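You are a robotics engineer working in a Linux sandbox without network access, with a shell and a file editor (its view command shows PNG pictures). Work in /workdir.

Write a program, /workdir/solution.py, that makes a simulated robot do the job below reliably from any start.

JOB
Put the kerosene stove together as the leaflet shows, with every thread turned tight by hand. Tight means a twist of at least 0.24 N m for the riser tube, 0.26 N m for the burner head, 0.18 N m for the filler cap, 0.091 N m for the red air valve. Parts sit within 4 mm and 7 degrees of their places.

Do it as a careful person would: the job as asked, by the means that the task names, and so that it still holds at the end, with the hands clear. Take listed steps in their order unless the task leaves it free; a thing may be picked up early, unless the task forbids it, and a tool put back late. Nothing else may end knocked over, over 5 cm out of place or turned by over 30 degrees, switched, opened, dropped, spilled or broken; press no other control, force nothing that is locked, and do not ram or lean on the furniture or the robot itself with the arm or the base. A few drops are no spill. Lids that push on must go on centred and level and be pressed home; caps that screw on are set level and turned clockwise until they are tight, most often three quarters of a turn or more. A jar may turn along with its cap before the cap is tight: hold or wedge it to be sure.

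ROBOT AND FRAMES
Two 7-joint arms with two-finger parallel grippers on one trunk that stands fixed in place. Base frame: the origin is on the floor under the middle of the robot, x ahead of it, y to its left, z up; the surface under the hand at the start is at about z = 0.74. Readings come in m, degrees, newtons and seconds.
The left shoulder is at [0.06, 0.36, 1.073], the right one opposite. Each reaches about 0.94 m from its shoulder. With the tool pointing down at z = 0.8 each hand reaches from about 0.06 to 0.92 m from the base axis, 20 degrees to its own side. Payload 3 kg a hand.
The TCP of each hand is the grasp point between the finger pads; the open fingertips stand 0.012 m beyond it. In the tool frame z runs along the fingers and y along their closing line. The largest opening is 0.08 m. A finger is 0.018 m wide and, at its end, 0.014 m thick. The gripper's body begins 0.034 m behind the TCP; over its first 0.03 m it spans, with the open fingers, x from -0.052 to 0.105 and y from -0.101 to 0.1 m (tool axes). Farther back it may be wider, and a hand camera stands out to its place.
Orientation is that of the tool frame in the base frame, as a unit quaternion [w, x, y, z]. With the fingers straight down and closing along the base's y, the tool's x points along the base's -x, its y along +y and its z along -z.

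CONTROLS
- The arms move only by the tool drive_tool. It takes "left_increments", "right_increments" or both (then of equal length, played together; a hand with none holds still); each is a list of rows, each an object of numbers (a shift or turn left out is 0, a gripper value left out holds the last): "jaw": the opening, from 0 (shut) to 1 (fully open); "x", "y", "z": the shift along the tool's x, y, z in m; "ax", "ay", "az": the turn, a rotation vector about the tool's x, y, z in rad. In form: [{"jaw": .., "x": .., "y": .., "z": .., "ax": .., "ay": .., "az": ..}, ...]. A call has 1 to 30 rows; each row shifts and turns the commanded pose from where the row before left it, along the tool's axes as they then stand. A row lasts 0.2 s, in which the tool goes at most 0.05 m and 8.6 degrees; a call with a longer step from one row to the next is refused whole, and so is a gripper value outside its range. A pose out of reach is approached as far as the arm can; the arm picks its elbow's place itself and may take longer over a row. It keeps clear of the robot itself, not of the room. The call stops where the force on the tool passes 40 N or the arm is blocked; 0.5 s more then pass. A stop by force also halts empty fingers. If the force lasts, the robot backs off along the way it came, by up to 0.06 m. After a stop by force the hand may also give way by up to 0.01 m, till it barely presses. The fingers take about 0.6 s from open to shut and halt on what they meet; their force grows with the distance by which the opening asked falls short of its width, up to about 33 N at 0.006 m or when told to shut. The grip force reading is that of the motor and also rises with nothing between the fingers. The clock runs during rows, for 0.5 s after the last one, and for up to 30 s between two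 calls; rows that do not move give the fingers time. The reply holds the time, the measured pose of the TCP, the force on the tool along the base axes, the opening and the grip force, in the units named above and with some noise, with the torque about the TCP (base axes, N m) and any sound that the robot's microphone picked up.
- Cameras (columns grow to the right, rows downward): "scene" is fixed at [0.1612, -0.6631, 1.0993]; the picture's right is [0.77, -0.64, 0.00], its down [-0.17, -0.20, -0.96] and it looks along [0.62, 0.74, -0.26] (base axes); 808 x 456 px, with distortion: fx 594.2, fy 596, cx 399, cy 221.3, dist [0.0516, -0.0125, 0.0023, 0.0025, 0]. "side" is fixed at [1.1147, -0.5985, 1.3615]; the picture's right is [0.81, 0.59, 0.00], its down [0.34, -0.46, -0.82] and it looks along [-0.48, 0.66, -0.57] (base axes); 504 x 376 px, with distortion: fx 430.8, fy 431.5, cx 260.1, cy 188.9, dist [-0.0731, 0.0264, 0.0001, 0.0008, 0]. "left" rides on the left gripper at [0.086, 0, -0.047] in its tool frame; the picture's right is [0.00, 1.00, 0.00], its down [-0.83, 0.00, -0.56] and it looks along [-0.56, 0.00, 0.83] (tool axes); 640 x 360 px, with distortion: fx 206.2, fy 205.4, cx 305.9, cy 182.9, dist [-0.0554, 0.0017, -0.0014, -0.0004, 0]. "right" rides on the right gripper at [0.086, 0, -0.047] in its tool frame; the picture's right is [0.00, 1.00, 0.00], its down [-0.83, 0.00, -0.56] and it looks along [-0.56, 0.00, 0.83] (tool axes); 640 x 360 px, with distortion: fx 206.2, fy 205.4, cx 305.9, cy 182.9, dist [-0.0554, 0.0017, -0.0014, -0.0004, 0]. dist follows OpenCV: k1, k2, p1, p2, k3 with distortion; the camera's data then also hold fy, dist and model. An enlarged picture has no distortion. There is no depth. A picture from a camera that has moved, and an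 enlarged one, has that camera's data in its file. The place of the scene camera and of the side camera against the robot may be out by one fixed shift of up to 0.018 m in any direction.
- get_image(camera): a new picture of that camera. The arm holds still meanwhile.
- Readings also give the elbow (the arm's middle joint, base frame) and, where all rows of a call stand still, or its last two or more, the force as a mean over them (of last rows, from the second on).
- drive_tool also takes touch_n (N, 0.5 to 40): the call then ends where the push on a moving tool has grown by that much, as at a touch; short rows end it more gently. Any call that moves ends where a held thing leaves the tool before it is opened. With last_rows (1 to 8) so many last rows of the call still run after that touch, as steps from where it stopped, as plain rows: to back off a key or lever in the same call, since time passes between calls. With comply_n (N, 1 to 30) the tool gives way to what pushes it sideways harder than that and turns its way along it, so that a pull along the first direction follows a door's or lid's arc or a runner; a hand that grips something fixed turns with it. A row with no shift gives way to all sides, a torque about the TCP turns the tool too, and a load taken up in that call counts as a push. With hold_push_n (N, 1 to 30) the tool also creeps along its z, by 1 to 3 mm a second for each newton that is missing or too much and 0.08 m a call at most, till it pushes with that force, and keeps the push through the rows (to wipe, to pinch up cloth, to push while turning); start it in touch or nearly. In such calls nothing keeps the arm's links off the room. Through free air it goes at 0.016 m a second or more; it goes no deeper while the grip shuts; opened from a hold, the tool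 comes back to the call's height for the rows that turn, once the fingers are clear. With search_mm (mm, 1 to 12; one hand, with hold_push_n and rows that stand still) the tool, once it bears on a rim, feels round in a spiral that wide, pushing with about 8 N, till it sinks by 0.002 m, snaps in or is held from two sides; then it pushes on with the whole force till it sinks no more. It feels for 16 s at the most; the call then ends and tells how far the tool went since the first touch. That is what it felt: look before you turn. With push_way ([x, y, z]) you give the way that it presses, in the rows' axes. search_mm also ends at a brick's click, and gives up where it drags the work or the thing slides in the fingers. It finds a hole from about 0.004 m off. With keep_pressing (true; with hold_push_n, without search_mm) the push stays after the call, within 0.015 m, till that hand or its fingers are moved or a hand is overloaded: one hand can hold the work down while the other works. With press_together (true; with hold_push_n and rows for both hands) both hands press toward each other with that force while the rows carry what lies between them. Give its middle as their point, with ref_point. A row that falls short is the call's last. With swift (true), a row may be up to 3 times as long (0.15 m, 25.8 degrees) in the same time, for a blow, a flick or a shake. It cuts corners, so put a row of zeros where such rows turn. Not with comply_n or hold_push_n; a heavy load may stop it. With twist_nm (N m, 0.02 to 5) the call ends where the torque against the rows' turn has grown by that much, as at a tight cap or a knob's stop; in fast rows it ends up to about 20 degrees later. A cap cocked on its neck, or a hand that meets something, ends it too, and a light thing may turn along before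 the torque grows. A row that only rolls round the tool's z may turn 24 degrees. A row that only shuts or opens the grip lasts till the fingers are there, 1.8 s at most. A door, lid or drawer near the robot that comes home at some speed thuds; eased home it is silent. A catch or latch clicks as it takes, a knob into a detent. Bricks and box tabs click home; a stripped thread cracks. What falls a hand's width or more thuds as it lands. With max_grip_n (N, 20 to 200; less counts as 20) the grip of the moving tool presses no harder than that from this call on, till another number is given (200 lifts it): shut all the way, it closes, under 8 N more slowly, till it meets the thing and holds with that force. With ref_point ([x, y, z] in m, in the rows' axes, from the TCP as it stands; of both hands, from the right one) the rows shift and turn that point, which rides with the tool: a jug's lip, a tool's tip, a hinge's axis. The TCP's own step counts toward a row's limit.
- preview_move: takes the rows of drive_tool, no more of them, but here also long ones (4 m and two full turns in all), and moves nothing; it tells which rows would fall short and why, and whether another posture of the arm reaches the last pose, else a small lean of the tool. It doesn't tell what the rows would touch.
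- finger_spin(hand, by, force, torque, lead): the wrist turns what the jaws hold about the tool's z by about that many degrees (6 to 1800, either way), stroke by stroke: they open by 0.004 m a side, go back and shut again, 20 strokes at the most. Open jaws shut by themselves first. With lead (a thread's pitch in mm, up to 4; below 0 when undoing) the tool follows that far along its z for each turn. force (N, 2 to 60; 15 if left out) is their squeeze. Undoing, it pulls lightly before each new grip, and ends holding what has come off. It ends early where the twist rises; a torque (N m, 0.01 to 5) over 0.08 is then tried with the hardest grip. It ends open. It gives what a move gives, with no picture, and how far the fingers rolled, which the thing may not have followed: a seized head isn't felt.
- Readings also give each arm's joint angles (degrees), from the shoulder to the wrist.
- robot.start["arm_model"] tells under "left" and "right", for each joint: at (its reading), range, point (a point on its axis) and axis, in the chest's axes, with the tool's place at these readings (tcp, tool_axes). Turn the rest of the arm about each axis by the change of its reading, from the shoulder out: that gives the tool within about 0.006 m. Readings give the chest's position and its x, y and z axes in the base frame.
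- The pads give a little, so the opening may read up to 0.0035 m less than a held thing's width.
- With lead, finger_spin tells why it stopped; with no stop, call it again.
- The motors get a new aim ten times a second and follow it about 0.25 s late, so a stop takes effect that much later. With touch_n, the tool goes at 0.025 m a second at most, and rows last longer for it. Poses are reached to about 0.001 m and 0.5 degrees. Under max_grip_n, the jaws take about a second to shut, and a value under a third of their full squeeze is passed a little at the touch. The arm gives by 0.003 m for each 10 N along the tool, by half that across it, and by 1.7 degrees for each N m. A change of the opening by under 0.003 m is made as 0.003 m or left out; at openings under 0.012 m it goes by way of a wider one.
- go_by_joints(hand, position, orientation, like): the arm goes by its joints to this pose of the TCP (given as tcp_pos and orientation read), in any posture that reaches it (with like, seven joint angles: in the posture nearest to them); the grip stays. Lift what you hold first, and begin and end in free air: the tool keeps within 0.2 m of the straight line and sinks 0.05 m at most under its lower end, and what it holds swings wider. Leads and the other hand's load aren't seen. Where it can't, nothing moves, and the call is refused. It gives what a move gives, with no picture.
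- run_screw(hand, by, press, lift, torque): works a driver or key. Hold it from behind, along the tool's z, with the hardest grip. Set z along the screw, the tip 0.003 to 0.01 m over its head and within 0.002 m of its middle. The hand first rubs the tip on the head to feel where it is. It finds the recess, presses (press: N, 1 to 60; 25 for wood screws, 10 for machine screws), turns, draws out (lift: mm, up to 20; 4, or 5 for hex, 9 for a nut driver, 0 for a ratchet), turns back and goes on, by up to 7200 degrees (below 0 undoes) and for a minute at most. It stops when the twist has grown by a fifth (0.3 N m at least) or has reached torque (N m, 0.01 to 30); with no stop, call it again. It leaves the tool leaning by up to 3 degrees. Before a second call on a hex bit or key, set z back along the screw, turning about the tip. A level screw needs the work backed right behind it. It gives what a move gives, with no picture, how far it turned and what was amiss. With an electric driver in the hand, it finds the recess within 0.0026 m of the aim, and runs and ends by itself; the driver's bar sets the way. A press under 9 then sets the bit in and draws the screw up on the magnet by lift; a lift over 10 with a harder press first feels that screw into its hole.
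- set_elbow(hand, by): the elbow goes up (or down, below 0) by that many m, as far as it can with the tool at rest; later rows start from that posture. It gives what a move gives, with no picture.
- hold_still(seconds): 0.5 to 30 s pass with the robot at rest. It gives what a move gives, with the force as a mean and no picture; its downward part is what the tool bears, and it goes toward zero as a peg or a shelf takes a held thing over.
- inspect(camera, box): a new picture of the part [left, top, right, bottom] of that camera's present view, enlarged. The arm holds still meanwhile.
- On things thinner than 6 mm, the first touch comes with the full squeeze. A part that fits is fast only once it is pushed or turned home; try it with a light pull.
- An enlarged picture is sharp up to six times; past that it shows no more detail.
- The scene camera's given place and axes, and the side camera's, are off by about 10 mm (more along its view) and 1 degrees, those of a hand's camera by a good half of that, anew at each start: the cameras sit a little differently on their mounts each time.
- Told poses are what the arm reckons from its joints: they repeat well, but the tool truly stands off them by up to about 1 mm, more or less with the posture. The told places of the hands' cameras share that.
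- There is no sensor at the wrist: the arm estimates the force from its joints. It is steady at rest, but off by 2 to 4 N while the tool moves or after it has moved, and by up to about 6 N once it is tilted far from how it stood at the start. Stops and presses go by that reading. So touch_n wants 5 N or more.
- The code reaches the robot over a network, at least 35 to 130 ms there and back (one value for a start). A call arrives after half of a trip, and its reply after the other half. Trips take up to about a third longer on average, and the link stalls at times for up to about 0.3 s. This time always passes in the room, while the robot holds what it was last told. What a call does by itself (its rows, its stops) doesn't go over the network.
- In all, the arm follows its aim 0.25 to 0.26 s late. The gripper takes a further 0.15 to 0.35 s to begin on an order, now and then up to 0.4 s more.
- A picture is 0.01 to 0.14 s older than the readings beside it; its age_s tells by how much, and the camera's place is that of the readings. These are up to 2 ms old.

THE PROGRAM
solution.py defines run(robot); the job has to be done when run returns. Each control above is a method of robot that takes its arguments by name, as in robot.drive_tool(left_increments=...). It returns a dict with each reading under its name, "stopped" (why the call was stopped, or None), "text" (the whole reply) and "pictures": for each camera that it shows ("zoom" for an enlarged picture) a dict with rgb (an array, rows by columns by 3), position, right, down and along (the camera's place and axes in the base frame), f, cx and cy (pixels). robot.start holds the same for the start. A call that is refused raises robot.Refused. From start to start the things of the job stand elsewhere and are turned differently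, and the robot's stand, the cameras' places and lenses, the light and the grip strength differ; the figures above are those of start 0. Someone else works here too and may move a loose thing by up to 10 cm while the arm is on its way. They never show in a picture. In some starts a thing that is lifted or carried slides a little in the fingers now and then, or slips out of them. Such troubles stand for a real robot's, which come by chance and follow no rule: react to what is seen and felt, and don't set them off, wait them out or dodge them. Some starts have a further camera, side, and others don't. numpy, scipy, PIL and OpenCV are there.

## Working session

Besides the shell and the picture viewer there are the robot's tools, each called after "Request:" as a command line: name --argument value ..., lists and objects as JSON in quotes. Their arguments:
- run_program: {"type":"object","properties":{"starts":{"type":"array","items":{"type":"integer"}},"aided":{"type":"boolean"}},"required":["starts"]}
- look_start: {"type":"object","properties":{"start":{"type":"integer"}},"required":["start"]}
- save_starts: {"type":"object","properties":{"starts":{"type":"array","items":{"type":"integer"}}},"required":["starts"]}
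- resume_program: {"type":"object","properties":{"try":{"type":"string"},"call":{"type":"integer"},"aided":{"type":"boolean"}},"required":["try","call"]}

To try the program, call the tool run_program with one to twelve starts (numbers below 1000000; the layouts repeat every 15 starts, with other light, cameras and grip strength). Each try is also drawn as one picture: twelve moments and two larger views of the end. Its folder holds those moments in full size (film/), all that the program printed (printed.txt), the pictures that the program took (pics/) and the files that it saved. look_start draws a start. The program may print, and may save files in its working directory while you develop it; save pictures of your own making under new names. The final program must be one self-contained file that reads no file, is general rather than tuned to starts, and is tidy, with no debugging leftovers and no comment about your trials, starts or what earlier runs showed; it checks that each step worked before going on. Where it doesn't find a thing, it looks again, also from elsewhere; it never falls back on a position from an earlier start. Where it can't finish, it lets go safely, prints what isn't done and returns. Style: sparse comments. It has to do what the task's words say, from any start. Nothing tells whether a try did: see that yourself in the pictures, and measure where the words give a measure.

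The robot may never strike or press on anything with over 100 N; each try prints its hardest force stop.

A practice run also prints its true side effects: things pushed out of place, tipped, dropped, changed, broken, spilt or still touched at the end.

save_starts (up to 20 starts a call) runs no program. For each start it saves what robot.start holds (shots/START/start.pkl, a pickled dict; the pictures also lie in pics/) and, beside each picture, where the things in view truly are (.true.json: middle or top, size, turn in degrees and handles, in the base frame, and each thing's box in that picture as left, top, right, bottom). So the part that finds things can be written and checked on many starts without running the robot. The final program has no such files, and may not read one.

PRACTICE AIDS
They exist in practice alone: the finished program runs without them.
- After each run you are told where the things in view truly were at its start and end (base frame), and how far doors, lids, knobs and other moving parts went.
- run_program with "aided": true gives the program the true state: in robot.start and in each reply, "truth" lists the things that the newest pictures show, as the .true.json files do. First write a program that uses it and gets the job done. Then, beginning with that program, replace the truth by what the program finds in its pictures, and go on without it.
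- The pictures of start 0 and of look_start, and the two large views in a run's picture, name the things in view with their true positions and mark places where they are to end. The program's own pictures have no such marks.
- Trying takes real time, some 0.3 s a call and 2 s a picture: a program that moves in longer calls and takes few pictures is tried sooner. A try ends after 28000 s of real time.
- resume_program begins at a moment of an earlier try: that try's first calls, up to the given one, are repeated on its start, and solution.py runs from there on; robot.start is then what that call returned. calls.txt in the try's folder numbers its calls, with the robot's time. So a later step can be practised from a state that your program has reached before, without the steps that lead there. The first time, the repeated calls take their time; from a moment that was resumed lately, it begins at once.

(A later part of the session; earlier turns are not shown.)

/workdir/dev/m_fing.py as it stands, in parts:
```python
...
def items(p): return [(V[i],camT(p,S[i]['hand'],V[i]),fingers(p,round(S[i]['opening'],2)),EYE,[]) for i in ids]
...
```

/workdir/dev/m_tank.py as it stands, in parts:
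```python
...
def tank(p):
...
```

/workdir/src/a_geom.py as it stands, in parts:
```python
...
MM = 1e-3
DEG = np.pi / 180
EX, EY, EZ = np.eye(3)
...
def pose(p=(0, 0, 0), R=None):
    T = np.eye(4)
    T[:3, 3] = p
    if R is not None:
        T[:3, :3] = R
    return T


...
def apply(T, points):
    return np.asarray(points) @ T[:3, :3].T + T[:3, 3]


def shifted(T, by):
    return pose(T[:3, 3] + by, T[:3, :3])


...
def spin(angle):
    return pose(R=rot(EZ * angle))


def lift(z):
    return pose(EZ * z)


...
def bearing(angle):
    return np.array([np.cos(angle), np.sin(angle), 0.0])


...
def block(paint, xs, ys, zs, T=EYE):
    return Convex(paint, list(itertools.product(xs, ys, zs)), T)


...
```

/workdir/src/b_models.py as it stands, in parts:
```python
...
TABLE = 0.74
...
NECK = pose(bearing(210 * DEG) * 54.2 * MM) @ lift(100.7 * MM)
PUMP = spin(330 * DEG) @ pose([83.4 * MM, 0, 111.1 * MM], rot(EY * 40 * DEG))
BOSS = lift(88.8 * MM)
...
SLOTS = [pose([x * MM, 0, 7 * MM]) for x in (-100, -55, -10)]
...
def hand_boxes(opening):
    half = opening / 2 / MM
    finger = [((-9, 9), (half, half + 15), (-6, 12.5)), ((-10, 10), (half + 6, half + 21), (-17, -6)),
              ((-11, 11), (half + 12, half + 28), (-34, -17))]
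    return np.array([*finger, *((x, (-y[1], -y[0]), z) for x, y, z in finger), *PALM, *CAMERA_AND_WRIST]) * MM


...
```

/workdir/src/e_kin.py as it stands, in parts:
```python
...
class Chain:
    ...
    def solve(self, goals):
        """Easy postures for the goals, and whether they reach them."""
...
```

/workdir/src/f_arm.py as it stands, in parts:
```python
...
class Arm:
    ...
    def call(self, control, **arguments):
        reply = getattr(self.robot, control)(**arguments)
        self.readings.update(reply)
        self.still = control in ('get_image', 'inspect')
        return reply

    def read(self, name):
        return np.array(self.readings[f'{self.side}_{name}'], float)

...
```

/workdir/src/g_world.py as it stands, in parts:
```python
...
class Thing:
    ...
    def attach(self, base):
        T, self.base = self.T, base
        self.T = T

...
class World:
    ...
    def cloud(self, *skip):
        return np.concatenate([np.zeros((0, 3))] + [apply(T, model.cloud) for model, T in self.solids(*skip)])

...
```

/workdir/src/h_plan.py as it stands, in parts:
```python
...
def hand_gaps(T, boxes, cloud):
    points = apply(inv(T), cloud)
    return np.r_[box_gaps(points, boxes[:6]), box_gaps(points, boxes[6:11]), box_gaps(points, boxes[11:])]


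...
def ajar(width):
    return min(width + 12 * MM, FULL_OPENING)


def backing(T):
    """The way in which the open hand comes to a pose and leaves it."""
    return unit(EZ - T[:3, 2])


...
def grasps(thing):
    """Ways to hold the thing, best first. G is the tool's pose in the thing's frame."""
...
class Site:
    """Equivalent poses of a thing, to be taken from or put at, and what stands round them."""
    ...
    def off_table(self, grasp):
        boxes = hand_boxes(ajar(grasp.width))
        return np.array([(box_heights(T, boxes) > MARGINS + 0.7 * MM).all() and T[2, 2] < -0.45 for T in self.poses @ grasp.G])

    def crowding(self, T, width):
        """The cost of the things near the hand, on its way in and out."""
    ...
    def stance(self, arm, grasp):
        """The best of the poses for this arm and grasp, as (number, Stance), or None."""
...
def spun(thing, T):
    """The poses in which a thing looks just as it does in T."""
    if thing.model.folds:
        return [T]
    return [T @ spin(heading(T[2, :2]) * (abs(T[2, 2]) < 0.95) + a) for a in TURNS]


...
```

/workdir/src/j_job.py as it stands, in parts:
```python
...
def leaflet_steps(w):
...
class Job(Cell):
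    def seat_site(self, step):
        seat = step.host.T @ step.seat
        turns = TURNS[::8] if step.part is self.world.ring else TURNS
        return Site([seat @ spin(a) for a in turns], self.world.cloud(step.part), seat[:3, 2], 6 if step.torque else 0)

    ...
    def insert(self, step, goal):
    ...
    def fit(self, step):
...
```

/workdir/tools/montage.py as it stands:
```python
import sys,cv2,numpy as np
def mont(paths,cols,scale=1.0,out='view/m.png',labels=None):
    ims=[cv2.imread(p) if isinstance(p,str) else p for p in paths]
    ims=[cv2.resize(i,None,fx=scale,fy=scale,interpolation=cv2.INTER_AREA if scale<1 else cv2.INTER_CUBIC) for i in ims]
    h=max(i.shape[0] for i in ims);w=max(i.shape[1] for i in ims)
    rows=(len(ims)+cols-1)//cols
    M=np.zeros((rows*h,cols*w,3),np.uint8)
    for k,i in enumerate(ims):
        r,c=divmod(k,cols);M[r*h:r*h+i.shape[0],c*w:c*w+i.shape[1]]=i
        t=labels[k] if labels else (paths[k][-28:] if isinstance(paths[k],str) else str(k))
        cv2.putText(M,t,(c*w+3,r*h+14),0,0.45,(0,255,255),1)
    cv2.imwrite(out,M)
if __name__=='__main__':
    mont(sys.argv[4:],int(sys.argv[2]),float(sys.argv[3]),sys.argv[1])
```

```bash
cd /workdir && cat runs/011_start16/printed.txt; cat runs/011_start16/log.txt; echo ======; cat runs/012_start31/printed.txt; tail -n +22 runs/012_start31/log.txt
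```

```text
filler cap: the filler cap cannot be reached
filler cap: the filler cap cannot be reached
filler cap: the filler cap cannot be reached
air valve: the air valve cannot be reached
air valve: the air valve cannot be reached
air valve: the air valve cannot be reached
riser tube: the riser tube cannot be reached
riser tube: the riser tube cannot be reached
riser tube: the riser tube cannot be reached
spirit cup: the spirit cup cannot be reached
spirit cup: the spirit cup cannot be reached
spirit cup: the spirit cup cannot be reached
burner head: the burner head cannot be reached
burner head: the burner head cannot be reached
burner head: the burner head cannot be reached
inner flame cap: the inner flame cap cannot be reached
inner flame cap: the inner flame cap cannot be reached
inner flame cap: the inner flame cap cannot be reached
outer flame cap: the outer flame cap cannot be reached
outer flame cap: the outer flame cap cannot be reached
outer flame cap: the outer flame cap cannot be reached
wind guard: the wind guard cannot be reached
wind guard: the wind guard cannot be reached
wind guard: the wind guard cannot be reached
#22 21s/18 leaflet 65.37123477645218 [0.98 -0.01 0.74] 6.0 (([984.49, -27.81, 740. ]), 6.9507689649699556) 
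#23 21s/21 blob [781.09 305.93] 1802 ('pan ring', 1.93, ([790.29, 305.66, 746.75]), 0) 
#24 21s/25 blob [815.69 38.15] 294 ('filler cap', 1.85, ([815.87, 40. , 753.91]), 0) 
#25 21s/27 blob [663.92 111.09] 133 ('strainer', 1.98, ([663.89, 117.53, 750.44]), 0) 
#26 21s/29 blob [805.62 121.54] 93 ('air valve', 1.64, ([807.94, 118.88, 745.05]), 90) 
#30 32s/33 leaflet 122.92326928779949 [0.98 -0.01 0.74] 6.0 (([985.03, -27.53, 740. ]), 7.090718596745132) 
#31 32s/37 blob [680.85 -38.91] 7880 ('tank', 1.86, ([673.84, -28.41, 796.89]), 0) 
#32 32s/40 blob [734.05 -205.55] 844 ('wind guard', 1.88, ([732.57, -198.32, 754.37]), 0) 
#33 32s/43 blob [877.86 -164.15] 540 ('burner head', 1.83, ([864.84, -147.8 , 768.75]), 0) 
#34 32s/46 blob [817.59 -45.63] 486 ('spirit cup', 1.76, ([819.84, -46.15, 743.15]), 0) 
#35 32s/48 blob [655.42 -271.84] 389 ('outer flame cap', 1.89, ([656.45, -267.92, 751.62]), 0) 
#36 32s/51 blob [597.48 -274.94] 381 ('riser tube', 1.76, ([596.62, -278.51, 750.92]), 90) 
#37 32s/53 blob [586.3 -223.66] 102 ('inner flame cap', 1.88, ([587.86, -220.76, 747.25]), 0) 
#38 32s/55 blob [1022.94 202.07] 21 None 
#39 32s/57 blob [963.47 193.47] 15 None 
#48 60s/67 leaflet 189.83375802182127 [0.98 -0.01 0.74] 6.0 (([985.78, -25.48, 740.01]), 7.076753360021914) 
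#49 60s/70 blob [819. -327.05] 4364 ('block', 1.79, ([812.47, -316.68, 753.87]), 1) 
#50 60s/74 blob [860.85 -484.95] 144 ('plunger', 1.91, ([839.22, -451.19, 773.04]), 0) 
#54 68s/78 leaflet 259.87865586637054 [0.98 -0.01 0.74] 6.0 (([984.63, -15.16, 740.04]), 7.901530510169031) 
#54 68s/93 plan strainer left 0.93 pitch 0 [0. 0. 25.2] goal [625.26 -41.42 824.95] 0 
#64 96s/110 measure strainer 0.8 0.46 [-0.57 0.76 1.68] [663.32 118.34 740.62] [v1]
#68 103s/113 at grasp [0.43 -0.53 0.39] [1. -0.4 0. ] 
#73 108s/117 gripped 19.7 21.0 35.4 [1.5 0.4 -0.6] 
#79 117s/126 in hand strainer 0.61 [1.36 0. -1.12] [-0.09 0.52 0. ] [v2]
#81 117s/128 host tank 0.6 [0.41 0.06 1.66] [-0.35 0.04 0.12] [675.09 -19.17 739.9 ] [v3]
#86 124s/135 above [0.47 0.35 0.39] [0.3 -0.1 -1.1] 
#88 128s/140 inserted 2.1 [0.32 -0.39 2.09] [0. -0.2 -0.5] stopped in row 11 (left hand): the force on the tool changed by as much as was asked; the commanded pose now lies on the row's line, as far along as the tool got 
#89 140s/153 searched 82.4 [0.92 0.71 82.39] [1. 0.2 -0.4] 
#92 152s/164 inserted 2.3 [0.4 0.42 2.3 ] [0.8 -0.4 -1.6] stopped in row 14 (left hand): the force on the tool changed by as much as was asked; the commanded pose now lies on the row's line, as far along as the tool got 
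#93 164s/176 searched 82.2 [-0.6 0.32 82.2 ] [0.3 1.1 0. ] 
#96 175s/187 inserted 3.0 [-0.26 0.34 2.99] [3.3 -1.2 -1. ] stopped in row 14 (left hand): the force on the tool changed by as much as was asked; the commanded pose now lies on the row's line, as far along as the tool got 
#97 188s/200 searched 82.3 [-0.75 0.56 82.29] [0.5 0.4 -0.8] 
#101 192s/204 fitted strainer 0.04 [-1.12 0.28 79.68] 0.2 [v4]
#101 192s/228 MISHAP the filler cap cannot be reached 
#101 192s/252 MISHAP the filler cap cannot be reached 
#101 192s/275 MISHAP the filler cap cannot be reached 
#101 192s/276 MISHAP the air valve cannot be reached 
#101 192s/277 MISHAP the air valve cannot be reached 
#101 192s/278 MISHAP the air valve cannot be reached 
#101 192s/284 plan plunger right 0.94 pitch -20 [1.09 0. 62.31] goal [726.06 -56.19 826.36] 40 
#112 238s/311 measure plunger 0.61 0.71 [-2.67 4.04 1.77] [836.59 -447.1 742.27] [v5]
#114 243s/313 at grasp [-0.37 -0.11 -0.83] [-0.6 -0.2 0.3] 
#118 247s/316 gripped 17.8 18.9 34.7 [-2.1 -1. -0.3] 
#124 256s/325 in hand plunger 0.66 [0.05 0.54 0.07] [-0.52 -0.09 -0.19] [v6]
#126 256s/327 host tank 0.56 [-0.66 -1.84 2.38] [0.3 0.25 -0.44] [674.42 -21.01 742.28] [v7]
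#131 263s/335 above [-0.89 0.07 0.33] [0. 0.5 0.6] 
#133 269s/343 inserted -1.4 [-0.04 1.12 -1.2 ] [1.9 -1.1 3.3] None 
#137 274s/346 fitted plunger 0.64 [0.48 -0.24 -1.22] 0.4 [v8]
#137 274s/375 MISHAP the riser tube cannot be reached 
#137 274s/402 MISHAP the riser tube cannot be reached 
#137 274s/429 MISHAP the riser tube cannot be reached 
#137 274s/434 MISHAP the spirit cup cannot be reached 
#137 274s/439 MISHAP the spirit cup cannot be reached 
#137 274s/443 MISHAP the spirit cup cannot be reached 
#137 274s/446 MISHAP the burner head cannot be reached 
#137 274s/446 MISHAP the burner head cannot be reached 
#137 274s/446 MISHAP the burner head cannot be reached 
#137 274s/572 MISHAP the inner flame cap cannot be reached 
#137 274s/694 MISHAP the inner flame cap cannot be reached 
#137 274s/841 MISHAP the inner flame cap cannot be reached 
#137 274s/1180 MISHAP the outer flame cap cannot be reached 
#137 274s/1463 MISHAP the outer flame cap cannot be reached 
#137 274s/1757 MISHAP the outer flame cap cannot be reached 
#137 274s/2015 MISHAP the wind guard cannot be reached 
#137 274s/2278 MISHAP the wind guard cannot be reached 
#137 274s/2541 MISHAP the wind guard cannot be reached 
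#137 274s/2542 plan leg 1 right 0.45 pitch 0 [0. 0. 140.7] goal [755.76 13.75 789.42] 0 
======
filler cap: the filler cap cannot be reached
filler cap: the filler cap cannot be reached
filler cap: the filler cap cannot be reached
air valve: the air valve cannot be reached
air valve: the air valve cannot be reached
air valve: the air valve cannot be reached
spirit cup: the spirit cup cannot be reached
spirit cup: the spirit cup cannot be reached
spirit cup: the spirit cup cannot be reached
burner head: the burner head cannot be reached
burner head: the burner head cannot be reached
burner head: the burner head cannot be reached
inner flame cap: the inner flame cap cannot be reached
inner flame cap: the inner flame cap cannot be reached
inner flame cap: the inner flame cap cannot be reached
outer flame cap: the outer flame cap cannot be reached
outer flame cap: the outer flame cap cannot be reached
outer flame cap: the outer flame cap cannot be reached
wind guard: the wind guard cannot be reached
wind guard: the wind guard cannot be reached
wind guard: the wind guard cannot be reached
#78 123s/146 in hand strainer 0.57 [0.7 -0.1 -0.42] [0.25 0.09 0. ] [v2]
#80 123s/148 host tank 0.58 [-0.84 0.11 1.78] [-0.29 0.01 -0.11] [674.41 -19.59 740.41] [v3]
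#85 130s/155 above [-0.96 0.28 -0.53] [-2.5 0.8 1.2] 
#87 134s/160 inserted 0.5 [0.57 -0. 0.47] [-1. -0.6 1.5] stopped in row 11 (left hand): the force on the tool changed by as much as was asked; the commanded pose now lies on the row's line, as far along as the tool got 
#91 138s/165 fitted strainer 0.87 [1.16 0.3 -0.01] 0.3 [v4]
#91 138s/229 MISHAP the filler cap cannot be reached 
#91 138s/294 MISHAP the filler cap cannot be reached 
#91 138s/354 MISHAP the filler cap cannot be reached 
#91 138s/355 MISHAP the air valve cannot be reached 
#91 138s/356 MISHAP the air valve cannot be reached 
#91 138s/357 MISHAP the air valve cannot be reached 
#91 138s/363 plan plunger right 0.94 pitch -20 [1.09 0. 62.31] goal [725.12 -56.6 827.04] 40 
#103 185s/397 measure plunger 0.68 0.83 [-1.73 0.9 1. ] [836.48 -447.4 740.65] [v5]
#108 193s/402 at grasp [-0.25 -0.38 0.33] [-0.4 1. 1.4] 
#113 198s/407 gripped 17.7 18.9 35.0 [0.2 2.2 1.8] 
#120 211s/425 in hand plunger 0.64 [0.4 -1.02 -0.51] [0.87 -0.05 0.32] [v6]
#122 211s/427 host tank 0.55 [-0.82 -1.05 -0.07] [0.23 -0.07 0.26] [673.59 -20.64 740.34] [v7]
#127 218s/434 above [-0.37 0.33 0.3 ] [-2.9 0.8 -0.5] 
#129 224s/442 inserted -0.5 [-0.29 -0.06 -0.51] [0.4 0.5 0.9] stopped in row 20 (right hand): the force on the tool changed by as much as was asked; the commanded pose now lies on the row's line, as far along as the tool got 
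#133 229s/446 fitted plunger 0.57 [0.21 -0.06 -0.07] 0.1 [v8]
#133 229s/463 plan riser tube right 2.15 pitch 40 [-6.06 0. 21.65] goal [625. -360. 742.12] 10 
#142 258s/482 measure riser tube 0.53 0.85 [-2.19 0.55 0.03] [600.58 -258.6 752.74] [v9]
#144 262s/483 at grasp [0.36 0.46 -0.02] [-0.2 -0.5 1.7] 
#146 265s/485 gripped 25.5 25.8 34.6 [1.8 -0.4 1.4] 
#153 275s/498 in hand riser tube 0.48 [0.73 -0.03 -1.39] [-0.02 -1.19 0.02] [v10]
#155 279s/501 set down 0.31030033190881934 [-0.1 -0.2 0.8] 
#159 283s/505 measure riser tube 0.6 0.92 [0.36 0.26 0.31] [625.46 -359.69 740.32] [v11]
#159 283s/509 plan riser tube right 0.64 pitch 0 [0. 0. 22.4] goal [673.63 -20.7 829.14] 0 
#166 296s/520 measure riser tube 0.6 0.94 [-0.19 1.01 1.06] [625.41 -358.86 741.37] [v12]
#172 305s/525 at grasp [-0.34 -0.07 -0.79] [-0.6 1.7 1. ] 
#174 307s/527 gripped 25.2 25.8 35.3 [0.1 2.4 0.2] 
#180 314s/536 in hand riser tube 0.58 [-0.29 0.04 0.19] [-0.07 -0.25 -0. ] [v13]
#182 314s/538 host tank 0.55 [-0.58 0.18 -0.43] [-0.23 -0.01 0.03] [673.01 -20.47 739.9 ] [v14]
#187 321s/545 above [0.84 -0.06 0.19] [-0.5 0.9 -0.1] 
#189 324s/550 inserted 5.0 [0.11 -0.32 4.99] [-1.4 1.8 0.8] stopped in row 7 (right hand): the force on the tool changed by as much as was asked; the commanded pose now lies on the row's line, as far along as the tool got 
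#190 327s/557 turn 30 4.9 [-0.8 0.4 3. ] [-0.14 -0.14 0.03] None 
#191 329s/564 turn 60 4.6 [0.9 0. 2.8] [-0.04 -0.07 0.13] None 
#192 331s/571 turn 90 4.5 [2.7 2.1 4.7] [0.04 0.27 -0.13] None 
#199 342s/582 regrip 25.2 [1.8 0.8 3.5] [0.05 0.42 -0.07] 
#200 344s/588 turn 120 4.9 [-1.1 4.2 4.5] [-0.15 0.13 -0.16] None 
#201 347s/594 turn 150 4.6 [2. 5.1 4.7] [-0.29 0.14 -0.09] None 
#202 350s/602 turn 180 4.4 [1. 4.1 5.8] [-0.1 0.03 -0.03] None 
#207 358s/612 regrip 25.2 [0.3 0.8 1.6] [-0.05 0.19 -0.03] 
#208 360s/619 turn 210 4.3 [-1.6 -0.3 4.9] [-0.08 0.12 0.07] None 
#209 362s/626 turn 240 4.1 [-1.1 0.8 4.6] [-0.17 0.21 0.04] None 
#210 364s/632 turn 270 4.0 [1.7 2.6 3.3] [-0.11 0.18 0. ] None 
#214 372s/640 regrip 25.2 [-0.2 0.5 0.7] [-0.21 0.05 -0.1 ] 
#215 374s/648 turn 300 3.9 [-1.6 -0.4 6.2] [-0.22 0.31 -0.08] None 
#216 376s/654 turn 330 3.8 [-2. -0.6 6.9] [-0.29 0.2 -0.15] None 
#217 379s/660 turn 360 3.6 [0.2 0.5 6.4] [-0.1 0.21 -0.05] None 
#222 387s/669 regrip 25.2 [0.9 0.3 -0.1] [-0.09 0.04 -0.16] 
#223 389s/675 turn 390 3.3 [-1.2 0.9 4.7] [-0.29 0.04 -0.29] None 
#224 392s/685 turn 420 3.1 [-0.9 0.9 6.7] [-0.09 0.36 -0.06] None 
#225 395s/691 turn 450 3.2 [-3. 2.9 6.8] [-0.23 -0.06 -0.13] None 
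#232 405s/701 regrip 25.2 [0.3 0.1 0. ] [-0.12 -0.1 -0.22] 
#233 408s/709 turn 480 3.5 [-0.3 -0.1 6.3] [-0.07 0.34 -0.09] None 
#234 410s/715 turn 510 3.3 [-0.7 -0.4 5.7] [-0.09 0.16 -0.22] None 
#235 414s/724 turn 540 3.0 [-1.4 -0.8 5.2] [-0.27 0.11 -0.15] None 
#242 424s/734 regrip 25.2 [0.8 0.7 0.2] [-0.05 0.11 -0.26] 
#243 427s/741 turn 568 2.5 [0.5 -0.2 1.2] [-0.21 0.13 -0.13] stopped in row 8 (right hand): the torque grew by the amount asked; the commanded pose is now the measured one 
#244 428s/745 rest [1. 0.3 0.3] [-0.21 0.12 -0.12] 
#248 433s/749 fitted riser tube 0.64 [-0.24 0.19 3.01] 0.9 [v15]
#248 433s/766 MISHAP the spirit cup cannot be reached 
#248 433s/781 MISHAP the spirit cup cannot be reached 
#248 433s/797 MISHAP the spirit cup cannot be reached 
#248 433s/852 MISHAP the burner head cannot be reached 
#248 433s/905 MISHAP the burner head cannot be reached 
#248 433s/958 MISHAP the burner head cannot be reached 
#248 433s/1089 MISHAP the inner flame cap cannot be reached 
#248 433s/1216 MISHAP the inner flame cap cannot be reached 
#248 433s/1338 MISHAP the inner flame cap cannot be reached 
#248 433s/1608 MISHAP the outer flame cap cannot be reached 
#248 433s/1885 MISHAP the outer flame cap cannot be reached 
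#248 433s/2156 MISHAP the outer flame cap cannot be reached 
#248 433s/2400 MISHAP the wind guard cannot be reached 
#248 433s/2641 MISHAP the wind guard cannot be reached 
#248 433s/2884 MISHAP the wind guard cannot be reached 
#248 433s/2886 plan leg 1 right 0.44 pitch 0 [0. 0. 140.7] goal [753.68 15.39 787.35] 0 
```

```bash
cd /workdir
ls; ls shots/1 shots/1/pics; python3 -c "
import json
d=json.load(open('shots/1/pics/'+[f for f in __import__('os').listdir('shots/1/pics') if 'scene' in f and 'true' in f][0]))
for t in (d if isinstance(d,list) else d['things']): print(json.dumps(t))
"; cat dev/labels.py dev/t_survey.py dev/t_grasp.py
```

```text
dev
pics
runs
shots
solution.py
src
start0
tools
view
shots/1:
pics
start.pkl

shots/1/pics:
000_left.json
000_left.png
000_left.true.json
000_right.json
000_right.png
000_right.true.json
000_scene.json
000_scene.png
000_scene.true.json
000_side.json
000_side.png
000_side.true.json
{"name": "stove tank", "centre": [0.673, -0.028, 0.798], "size": [0.172, 0.178, 0.117], "yaw": -6.0, "tilt": 0, "foot_top_z": [0.74, 0.857], "box": [368, 200, 443, 278]}
{"name": "fuel strainer", "centre": [0.662, 0.118, 0.751], "size": [0.021, 0.021, 0.023], "yaw": 45.0, "tilt": 0, "foot_top_z": [0.74, 0.763], "box": [379, 276, 389, 289]}
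{"name": "pump plunger", "centre": [0.837, -0.446, 0.772], "size": [0.024, 0.024, 0.065], "yaw": -157.0, "tilt": 0, "foot_top_z": [0.74, 0.805], "box": [425, 156, 433, 171]}
{"name": "copper spirit cup", "centre": [0.816, -0.045, 0.746], "size": [0.05, 0.05, 0.012], "yaw": -155.0, "tilt": 0, "foot_top_z": [0.74, 0.752], "box": [354, 229, 369, 243]}
{"name": "inner flame cap", "centre": [0.586, -0.222, 0.747], "size": [0.021, 0.021, 0.015], "yaw": 35.0, "tilt": 0, "foot_top_z": [0.74, 0.755], "box": [473, 221, 481, 230]}
{"name": "outer flame cap", "centre": [0.655, -0.267, 0.753], "size": [0.039, 0.039, 0.027], "yaw": 172.0, "tilt": 0, "foot_top_z": [0.74, 0.767], "box": [452, 203, 468, 219]}
{"name": "wind guard", "centre": [0.73, -0.197, 0.757], "size": [0.057, 0.057, 0.034], "yaw": 87.0, "tilt": 0, "foot_top_z": [0.74, 0.774], "box": [411, 204, 433, 220]}
{"name": "stove leg", "centre": [0.812, -0.214, 0.828], "size": [0.015, 0.015, 0.162], "yaw": -91.0, "tilt": 0, "foot_top_z": [0.747, 0.909], "box": [395, 153, 401, 203]}
{"name": "stove leg", "centre": [0.811, -0.259, 0.828], "size": [0.015, 0.015, 0.162], "yaw": -91.0, "tilt": 0, "foot_top_z": [0.747, 0.909], "box": [404, 150, 409, 197]}
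{"name": "stove leg", "centre": [0.81, -0.304, 0.828], "size": [0.015, 0.015, 0.162], "yaw": -91.0, "tilt": 0, "foot_top_z": [0.747, 0.909], "box": [411, 142, 417, 190]}
{"name": "pan ring", "centre": [0.78, 0.297, 0.747], "size": [0.178, 0.178, 0.015], "yaw": -47.0, "tilt": 0, "foot_top_z": [0.74, 0.755], "box": [245, 291, 333, 349]}
{"name": "filler cap", "centre": [0.813, 0.041, 0.756], "size": [0.033, 0.033, 0.032], "yaw": 152.0, "tilt": 0, "foot_top_z": [0.74, 0.772], "box": [338, 243, 353, 258]}
{"name": "red air valve", "centre": [0.806, 0.119, 0.746], "size": [0.028, 0.012, 0.016], "yaw": -84.0, "tilt": 90, "foot_top_z": [0.74, 0.752], "box": [326, 266, 335, 273]}
{"name": "riser tube", "centre": [0.595, -0.277, 0.753], "size": [0.026, 0.026, 0.041], "yaw": -106.0, "tilt": 90, "foot_top_z": [0.74, 0.766], "box": [474, 208, 488, 221]}
{"name": "burner head", "centre": [0.862, -0.147, 0.77], "size": [0.058, 0.058, 0.06], "yaw": 82.0, "tilt": 0, "foot_top_z": [0.74, 0.8], "box": [359, 196, 380, 219]}
exec(open('/workdir/tools/lib.py').read())
MODELS={'stove tank':TANK,'fuel strainer':STRAINER,'pump plunger':PLUNGER,'copper spirit cup':SPIRIT_CUP,'inner flame cap':INNER_CAP,'outer flame cap':OUTER_CAP,'wind guard':WIND_GUARD,'stove leg':LEG,'pan ring':PAN_RING,'filler cap':FILLER_CAP,'red air valve':VALVE,'riser tube':RISER,'burner head':BURNER,'parts block':BLOCK}
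def guesses(t):
    m=MODELS[t['name']]; c=np.array(t['centre'])
    if t['tilt']>20: Rs=[rot(EZ*a)@rot(EX*t['tilt']*DEG) for a in np.arange(24)*15*DEG]
    else: Rs=[rot(EZ*(t['yaw']*DEG+a)) for a in ((0,60*DEG,30*DEG,90*DEG) if m is PAN_RING else (0,))]
    return [pose(c-R@((m.low+m.high)/2),R) for R in Rs]
if __name__=='__main__':
  out=[]
  for run in sorted(glob.glob('runs/008_*')):
    S=shots2(run); k=0; cur=None
    for i,s in enumerate(S):
        if s['tag']=='full': cur=s; used=set(); continue
        if s['tag'] not in MODELS: continue
        v=View(s,s['mount']); m=MODELS[s['tag']]
        ts=[t for t in cur['truth'] if t['name']==s['tag']]
        t=min(ts,key=lambda t:norm(v.project(np.array(t['centre']))-v.size/2))
        big=m in(TANK,PAN_RING)
        T,q=locate([v],m,guesses(t),[0.02 if big else 0.004]*2+[0],[0.005,0.005,0.001,.01,.01,0.15])
        out.append((run,i,s['tag'],T,q))
        if m in(VALVE,RISER,PAN_RING,BLOCK) or t['tilt']>3 or q<0.3: print(run[-2:],s['tag'],round(q,2),(apply(T,m.centre)-t['centre'])/MM,t['yaw'],round(heading(T[:3,0])/DEG),round(heading(T[:3,2])/DEG))
  pickle.dump(out,open('dev/labels.pkl','wb'))
exec(open('dev/labels.py').read().split("if __name__")[0])
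import time
L=pickle.load(open('dev/labels.pkl','rb'))
def mk(s,tone=None):
    v=View(s,s['mount']); v.blinds=[(hand_in_view(0.08),v.tool)]
    if tone is None:
        teal=(v.tones[...,1]<-0.16)&(np.abs(v.tones[...,2]+0.03)<0.15); tone=np.median(v.tones[teal],0)
    v.table_tone=tone; return v
for m in (STRAINER,FILLER_CAP,VALVE,PLUNGER,RISER,SPIRIT_CUP,BURNER,INNER_CAP,OUTER_CAP,WIND_GUARD,LEG,PAN_RING): print([round(np.arccos(T[2,2])/DEG) for T in m.rests],end=' ')
print()
for r in sys.argv[1:]:
    run=f'runs/008_start{r}'; S=shots2(run); W=World(); t0=time.time(); n=0
    for i,s in enumerate(S):
        if s['tag']!='full': continue
        v=mk(s); Z=[]
        for z in S[i+1:]:
            if z['tag']=='full': break
            Z.append(mk(z,v.table_tone))
        tried=[]
        while W.missing():
            bl=[b for b in W.blobs(v) if not any(norm(b.mean(0)-c)<0.006 for c in tried)]
            if not bl: break
            b=bl[0]; tried.append(b.mean(0)); n+=1
            zs=[z for z in Z if z.inside(z.project(b)).mean()>0.97]
            z=max(zs,key=lambda z:z.f[0]) if zs else v
            if len(b)<400 and z.f[0]<500: continue
            rec=W.recognise; res=[]
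            W.recognise=lambda *a: (res.extend(rec(*a)),res)[1]
            t=W.learn(z,b); del W.recognise
            if len(sys.argv)<3 or not t or res[0][0]<1.45 or (len(res)>1 and res[0][0]-res[1][0]<0.1): print('  ',b.mean(0)[:2],len(b),round(z.f[0]),[(round(float(c),2),t.name,round(np.arccos(T[2,2])/DEG)) for c,t,T in res[:3]],t and t.name)
    bad=[]
    for rr,i,name,T,q in L:
        if rr==run:
            m=MODELS[name]; ts=[t for t in W.known() if t.model is m]
            e=min([(norm(t.middle-apply(T,m.centre))/MM,angle_between(t.T[:3,2],T[:3,2])/DEG,abs(wrap(heading(t.T[:3,0])-heading(T[:3,0]),2*np.pi/m.folds))/DEG if m.folds else 0) for t in ts] or [(999,0,0)])
            if e[0]>4 or max(e[1:])>4: bad.append((name,np.round(e,1)))
    print(r,'blobs',n,'t',round(time.time()-t0),'bad',bad,'leaflet',W.leaflet.T is not None and (W.leaflet.T[:3,3],round(heading(W.leaflet.T[:3,0])/DEG),round(W.leaflet.certainty,2)),'front',W.top[:,0].min().round(3))
exec(open('/workdir/tools/lib.py').read())
import time
W=World()
for t in W.things[2:]:
    t0=time.time(); g=grasps(t); print(t.name,len(g),round(time.time()-t0,1),[(round(x.cost,2),round(x.pitch/DEG),round(x.G[2,3]/MM,1),round(x.width/MM)) for x in g[:4]])
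```

```bash
cd /workdir && python3 -c "
import sys; sys.path.insert(0,'tools')
from montage import mont
mont([f'runs/012_start31/v/{k}.jpg' for k in (2,3,4,6,7,8,10,13,14,15)],4,0.62,'view/m.png')"; cat start0/pics/000_scene.json | head -c 1500; ls start0 start0/pics
```

```text
{"position": [0.1612, -0.6631, 1.0993], "right": [0.7698, -0.6383, 0.0], "down": [-0.1674, -0.2019, -0.965], "along": [0.616, 0.7428, -0.2623], "f": 594.2, "cx": 399.0, "cy": 221.3, "fy": 596.0, "dist": [0.0516, -0.0125, 0.0023, 0.0025, 0], "model": "radial", "age_s": 0.022}start0:
pics

start0/pics:
000_left.json
000_left.png
000_right.json
000_right.png
000_scene.json
000_scene.png
000_side.json
000_side.png
```

View /workdir/view/m.png

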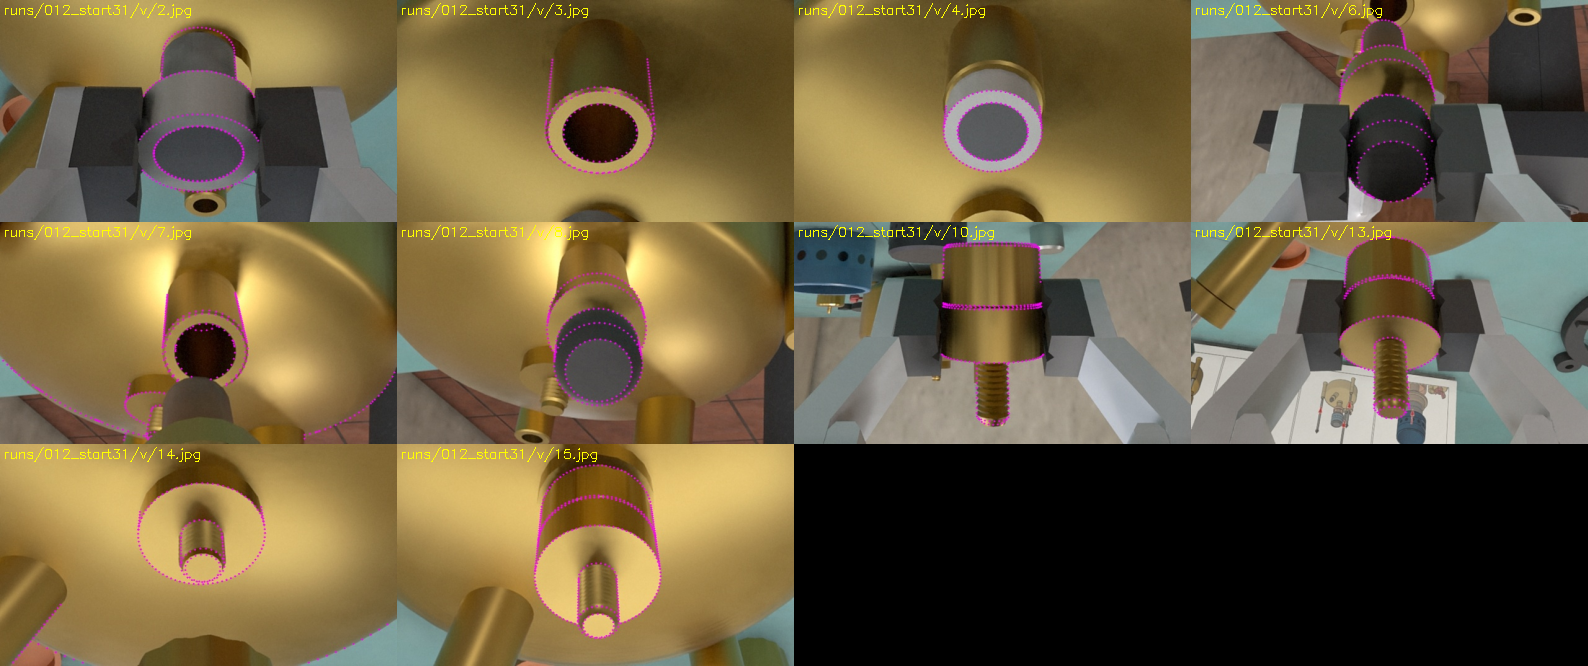

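```bash
cd /workdir && python3 - <<'E'
import json,glob
for s in (1,6,14):
    names={}
    for f in glob.glob(f'shots/{s}/pics/*.true.json'):
        d=json.load(open(f))
        for t in (d if isinstance(d,list) else d['things']): names[(t['name'],tuple(t['centre']))]=t
    print(s,sorted(k[0] for k in names))
    if s==1:
        print([t for k,t in names.items() if 'block' in k[0] or 'leaf' in k[0]]); print(d if not isinstance(d,list) and len(str(d))<100 else (type(d), list(d)[:5] if isinstance(d,dict) else ''))
E
python3 dev/t_grasp.py
```

```text
1 ['burner head', 'copper spirit cup', 'filler cap', 'fuel strainer', 'inner flame cap', 'outer flame cap', 'pan ring', 'pump plunger', 'red air valve', 'riser tube', 'stove leg', 'stove leg', 'stove leg', 'stove tank', 'wind guard']
[]
(<class 'dict'>, ['time_s', 'things'])
6 ['burner head', 'copper spirit cup', 'filler cap', 'fuel strainer', 'inner flame cap', 'outer flame cap', 'pan ring', 'parts block', 'pump plunger', 'red air valve', 'riser tube', 'stove leg', 'stove leg', 'stove leg', 'stove tank', 'wind guard']
14 ['burner head', 'copper spirit cup', 'filler cap', 'fuel strainer', 'inner flame cap', 'outer flame cap', 'pan ring', 'parts block', 'pump plunger', 'red air valve', 'riser tube', 'stove leg', 'stove leg', 'stove leg', 'stove tank', 'wind guard']
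tank 6 0.2 [(np.float64(0.77), 0, np.float64(94.0), 28), (np.float64(1.12), 0, np.float64(95.5), 28), (np.float64(1.29), -10, np.float64(95.5), 28), (np.float64(1.29), 10, np.float64(95.5), 28)]
strainer 1128 0.4 [(np.float64(0.45), 0, np.float64(23.7), 21), (np.float64(0.46), 0, np.float64(22.2), 21), (np.float64(0.46), 0, np.float64(20.7), 21), (np.float64(0.47), 0, np.float64(19.2), 21)]
filler cap 2337 1.4 [(np.float64(0.3), 0, np.float64(17.2), 33), (np.float64(0.31), 0, np.float64(15.7), 33), (np.float64(0.31), 0, np.float64(18.7), 33), (np.float64(0.31), 0, np.float64(14.2), 33)]
air valve 3584 0.5 [(np.float64(0.45), 0, np.float64(9.7), 12), (np.float64(0.45), 0, np.float64(9.7), 12), (np.float64(0.46), 0, np.float64(8.2), 12), (np.float64(0.46), 0, np.float64(8.2), 12)]
plunger 1695 1.1 [(np.float64(0.45), 0, np.float64(62.5), 19), (np.float64(0.46), 0, np.float64(61.0), 19), (np.float64(0.46), 0, np.float64(59.5), 19), (np.float64(0.47), 0, np.float64(58.0), 19)]
riser tube 2539 1.2 [(np.float64(0.3), 0, np.float64(20.9), 26), (np.float64(0.31), 0, np.float64(19.4), 26), (np.float64(0.31), 0, np.float64(22.4), 26), (np.float64(0.31), 0, np.float64(17.9), 26)]
spirit cup 1398 1.0 [(np.float64(0.35), 0, np.float64(9.7), 50), (np.float64(0.35), 0, np.float64(8.2), 50), (np.float64(0.36), 0, np.float64(11.2), 50), (np.float64(0.39), 0, np.float64(6.7), 50)]
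burner head 748 3.0 [(np.float64(0.62), 0, np.float64(46.2), 47), (np.float64(0.84), 0, np.float64(47.7), 47), (np.float64(0.94), -10, np.float64(47.7), 47), (np.float64(0.94), 10, np.float64(47.7), 47)]
inner flame cap 1564 0.5 [(np.float64(0.33), 0, np.float64(9.8), 21), (np.float64(0.35), 0, np.float64(11.3), 21), (np.float64(0.36), 0, np.float64(8.3), 21), (np.float64(0.38), 0, np.float64(12.8), 21)]
outer flame cap 2504 2.2 [(np.float64(0.3), 0, np.float64(20.1), 39), (np.float64(0.31), 0, np.float64(18.6), 39), (np.float64(0.31), 0, np.float64(21.6), 39), (np.float64(0.31), 0, np.float64(17.1), 39)]
wind guard 1843 3.8 [(np.float64(0.29), 0, np.float64(28.0), 57), (np.float64(0.3), 0, np.float64(29.5), 57), (np.float64(0.3), 0, np.float64(26.5), 57), (np.float64(0.3), 0, np.float64(25.0), 57)]
leg 1 1307 0.8 [(np.float64(0.29), 0, np.float64(140.7), 9), (np.float64(0.3), 0, np.float64(139.2), 9), (np.float64(0.3), 0, np.float64(137.7), 9), (np.float64(0.31), 0, np.float64(136.2), 9)]
leg 2 1307 0.8 [(np.float64(0.29), 0, np.float64(140.7), 9), (np.float64(0.3), 0, np.float64(139.2), 9), (np.float64(0.3), 0, np.float64(137.7), 9), (np.float64(0.31), 0, np.float64(136.2), 9)]
leg 3 1307 0.8 [(np.float64(0.29), 0, np.float64(140.7), 9), (np.float64(0.3), 0, np.float64(139.2), 9), (np.float64(0.3), 0, np.float64(137.7), 9), (np.float64(0.31), 0, np.float64(136.2), 9)]
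pan ring 584 0.7 [(np.float64(0.45), 0, np.float64(10.3), 19), (np.float64(0.45), 0, np.float64(10.3), 19), (np.float64(0.45), 0, np.float64(10.3), 19), (np.float64(0.45), 0, np.float64(10.3), 19)]
```

```bash
cd /workdir && cat > dev/offline.py <<'E'
exec(open('/workdir/tools/lib.py').read())
import time
NAMES={'stove tank':'tank','fuel strainer':'strainer','pump plunger':'plunger','copper spirit cup':'cup','inner flame cap':'inner_cap','outer flame cap':'outer_cap','wind guard':'guard','pan ring':'ring','filler cap':'filler_cap','red air valve':'valve','riser tube':'riser','burner head':'burner'}
def truth(s):
    out={}
    for f in glob.glob(f'/workdir/shots/{s}/pics/*.true.json'):
        for t in json.load(open(f))['things']: out[(t['name'],tuple(t['centre']))]=t
    return list(out.values())
class FakeRobot:
    def __init__(s,n): s.start=pickle.load(open(f'/workdir/shots/{n}/start.pkl','rb'))
def make_job(n,seed=0):
    rng=np.random.default_rng(seed*100+n)
    job=Job(FakeRobot(n)); w=job.world; tr=truth(n)
    for t in tr:
        if t['name'] in NAMES:
            th=getattr(w,NAMES[t['name']]); m=th.model
            rest=min(th.rests,key=lambda T:abs(np.arccos(np.clip(T[2,2],-1,1))/DEG-t['tilt']))
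            T=spin(t['yaw']*DEG if t['tilt']<20 else rng.uniform(0,6.28))@rest
            th.T=shifted(T,(np.array(t['centre'])-apply(T,(m.low+m.high)/2))*[1,1,0]+EZ*TABLE)
    legs=[t for t in tr if t['name']=='stove leg']; a=legs[0]['yaw']*DEG
    p=np.mean([t['centre'] for t in legs],0)
    if len(legs)<3: print('legs missing',n)
    w.block.T=pose([*(p+bearing(a)*0.055)[:2],TABLE])@spin(a)
    for l,s in zip(w.legs,SLOTS): l.T=w.block.T@s
    w.leaflet.T=pose([0.975,0.05,TABLE])
    w.top=np.array([(0.551,-.65),(0.551,.65),(1.25,.65),(1.25,-.65)])
    for t in w.things:
        if t.T is None: print('missing',n,t.name)
    return job
E
cat > dev/t_plan0.py <<'E'
exec(open('/workdir/dev/offline.py').read())
job=make_job(1); w=job.world; S=leaflet_steps(w)
w.strainer.T=w.tank.T@S[0].seat; w.strainer.attach(w.tank)
for k in (1,5):
  st=S[k]
  if k==5: w.riser.T=w.tank.T@BOSS@lift(.003)
  seat=job.seat_site(st); src=Site(spun(st.part,st.part.T),w.cloud(st.part),EZ)
  for g in grasps(st.part)[:4]:
    print(st.part.name,g.pitch,g.G[:3,3],src.off_table(g).sum(),seat.off_table(g).sum())
    for arm in job.arms.values():
        tools=seat.poses@g.G; q,ok=arm.chain.solve(tools)
        print('  ',arm.side,ok.astype(int),np.array([seat.crowding(T,g.width) for T in tools[:12]]), seat.stance(arm,g) is not None, src.stance(arm,g) is not None)
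    T=tools[0]; print(hand_gaps(T,hand_boxes(ajar(g.width)),seat.cloud)/MM,'\n',hand_gaps(shifted(T,backing(T)*0.015),hand_boxes(ajar(g.width)),seat.cloud)/MM)
E
python3 dev/t_plan0.py
```

```text
filler cap 0.0 [0.   0.   0.02] 24 24
   left [1 1 1 1 1 1 1 1 1 1 1 1 1 1 1 1 1 1 1 1 1 1 1 1] [0.1  0.1  0.1  0.1  0.1  0.11 0.12 0.15 0.14 0.15 0.11 0.1 ] True False
   right [1 1 1 1 1 1 1 1 1 1 1 1 1 1 1 1 1 1 1 1 1 1 1 1] [0.1  0.1  0.1  0.1  0.1  0.11 0.12 0.15 0.14 0.15 0.11 0.1 ] True False
[10.96 18.15 27.77 10.96 18.15 27.77 30.   30.   30.   30.   30.   30.   30.  ] 
 [11.87 25.5  30.   11.87 25.5  30.   30.   30.   30.   30.   30.   30.   30.  ]
filler cap 0.0 [0.   0.   0.02] 24 24
   left [1 1 1 1 1 1 1 1 1 1 1 1 1 1 1 1 1 1 1 1 1 1 1 1] [0.1  0.1  0.1  0.1  0.1  0.11 0.13 0.19 0.17 0.19 0.12 0.1 ] True False
   right [1 1 1 1 1 1 1 1 1 1 1 1 1 1 1 1 1 1 1 1 1 1 1 1] [0.1  0.1  0.1  0.1  0.1  0.11 0.13 0.19 0.17 0.19 0.12 0.1 ] True False
[10.96 17.95 27.03 10.96 17.95 27.03 29.7  30.   30.   30.   30.   30.   30.  ] 
 [11.87 24.46 30.   11.87 24.46 30.   30.   30.   30.   30.   30.   30.   30.  ]
filler cap 0.0 [0.   0.   0.02] 24 24
   left [1 1 1 1 1 1 1 1 1 1 1 1 1 1 1 1 1 1 1 1 1 1 1 1] [0.1  0.1  0.09 0.1  0.1  0.1  0.11 0.12 0.12 0.12 0.1  0.1 ] True False
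   right [1 1 1 1 1 1 1 1 1 1 1 1 1 1 1 1 1 1 1 1 1 1 1 1] [0.1  0.1  0.09 0.1  0.1  0.1  0.11 0.12 0.12 0.12 0.1  0.1 ] True False
[10.96 18.47 28.57 10.96 18.47 28.57 30.   30.   30.   30.   30.   30.   30.  ] 
 [11.93 26.59 30.   11.93 26.59 30.   30.   30.   30.   30.   30.   30.   30.  ]
filler cap 0.0 [0.   0.   0.01] 0 24
   left [1 1 1 1 1 1 1 1 1 1 1 1 1 1 1 1 1 1 1 1 1 1 1 1] [0.1  0.1  0.1  0.1  0.1  0.12 0.15 0.25 0.22 0.24 0.13 0.1 ] True False
   right [1 1 1 1 1 1 1 1 1 1 1 1 1 1 1 1 1 1 1 1 1 1 1 1] [0.1  0.1  0.1  0.1  0.1  0.12 0.15 0.25 0.22 0.24 0.13 0.1 ] True False
[10.96 17.87 26.36 10.96 17.87 26.36 28.2  30.   30.   30.   30.   30.   30.  ] 
 [11.87 23.46 30.   11.87 23.46 30.   30.   30.   30.   30.   30.   30.   30.  ]
spirit cup 0.0 [0.   0.   0.01] 0 24
   left [1 1 1 1 1 1 1 1 1 1 1 1 1 1 1 1 1 1 1 1 1 1 1 1] [0.07 0.07 0.07 0.07 0.07 0.07 0.09 0.15 0.15 0.15 0.09 0.07] True False
   right [1 1 1 1 1 1 1 1 1 1 1 1 1 1 1 1 1 1 1 1 1 1 1 1] [0.07 0.07 0.07 0.07 0.07 0.07 0.09 0.15 0.15 0.15 0.09 0.07] True False
[18.21 28.86 30.   18.21 28.86 30.   28.7  30.   30.   30.   30.   30.   30.  ] 
 [21.92 30.   30.   21.92 30.   30.   30.   30.   30.   30.   30.   30.   30.  ]
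spirit cup 0.0 [0.   0.   0.01] 0 24
   left [1 1 1 1 1 1 1 1 1 1 1 1 1 1 1 1 1 1 1 1 1 1 1 1] [0.08 0.08 0.08 0.08 0.08 0.08 0.1  0.2  0.2  0.2  0.1  0.08] True False
   right [1 1 1 1 1 1 1 1 1 1 1 1 1 1 1 1 1 1 1 1 1 1 1 1] [0.08 0.08 0.08 0.08 0.08 0.08 0.1  0.2  0.2  0.2  0.1  0.08] True False
[18.21 28.07 30.   18.21 28.07 30.   27.2  30.   30.   30.   30.   30.   30.  ] 
 [21.12 30.   30.   21.12 30.   30.   30.   30.   30.   30.   30.   30.   30.  ]
spirit cup 0.0 [0.   0.   0.01] 0 24
   left [1 1 1 1 1 1 1 1 1 1 1 1 1 1 1 1 1 1 1 1 1 1 1 1] [0.07 0.07 0.07 0.07 0.07 0.07 0.08 0.12 0.12 0.12 0.08 0.07] True False
   right [1 1 1 1 1 1 1 1 1 1 1 1 1 1 1 1 1 1 1 1 1 1 1 1] [0.07 0.07 0.07 0.07 0.07 0.07 0.08 0.12 0.12 0.12 0.08 0.07] True False
[18.21 29.7  30.   18.21 29.7  30.   30.   30.   30.   30.   30.   30.   30.  ] 
 [22.79 30.   30.   22.79 30.   30.   30.   30.   30.   30.   30.   30.   30.  ]
spirit cup 0.0 [0.   0.   0.01] 0 24
   left [1 1 1 1 1 1 1 1 1 1 1 1 1 1 1 1 1 1 1 1 1 1 1 1] [0.08 0.08 0.08 0.08 0.08 0.08 0.11 0.29 0.29 0.29 0.11 0.08] True False
   right [1 1 1 1 1 1 1 1 1 1 1 1 1 1 1 1 1 1 1 1 1 1 1 1] [0.08 0.08 0.08 0.08 0.08 0.08 0.11 0.29 0.29 0.29 0.11 0.08] True False
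[18.21 27.34 30.   18.21 27.34 30.   25.7  30.   30.   30.   30.   30.   30.  ] 
 [20.4 30.  30.  20.4 30.  30.  30.  30.  30.  30.  30.  30.  30. ]
```

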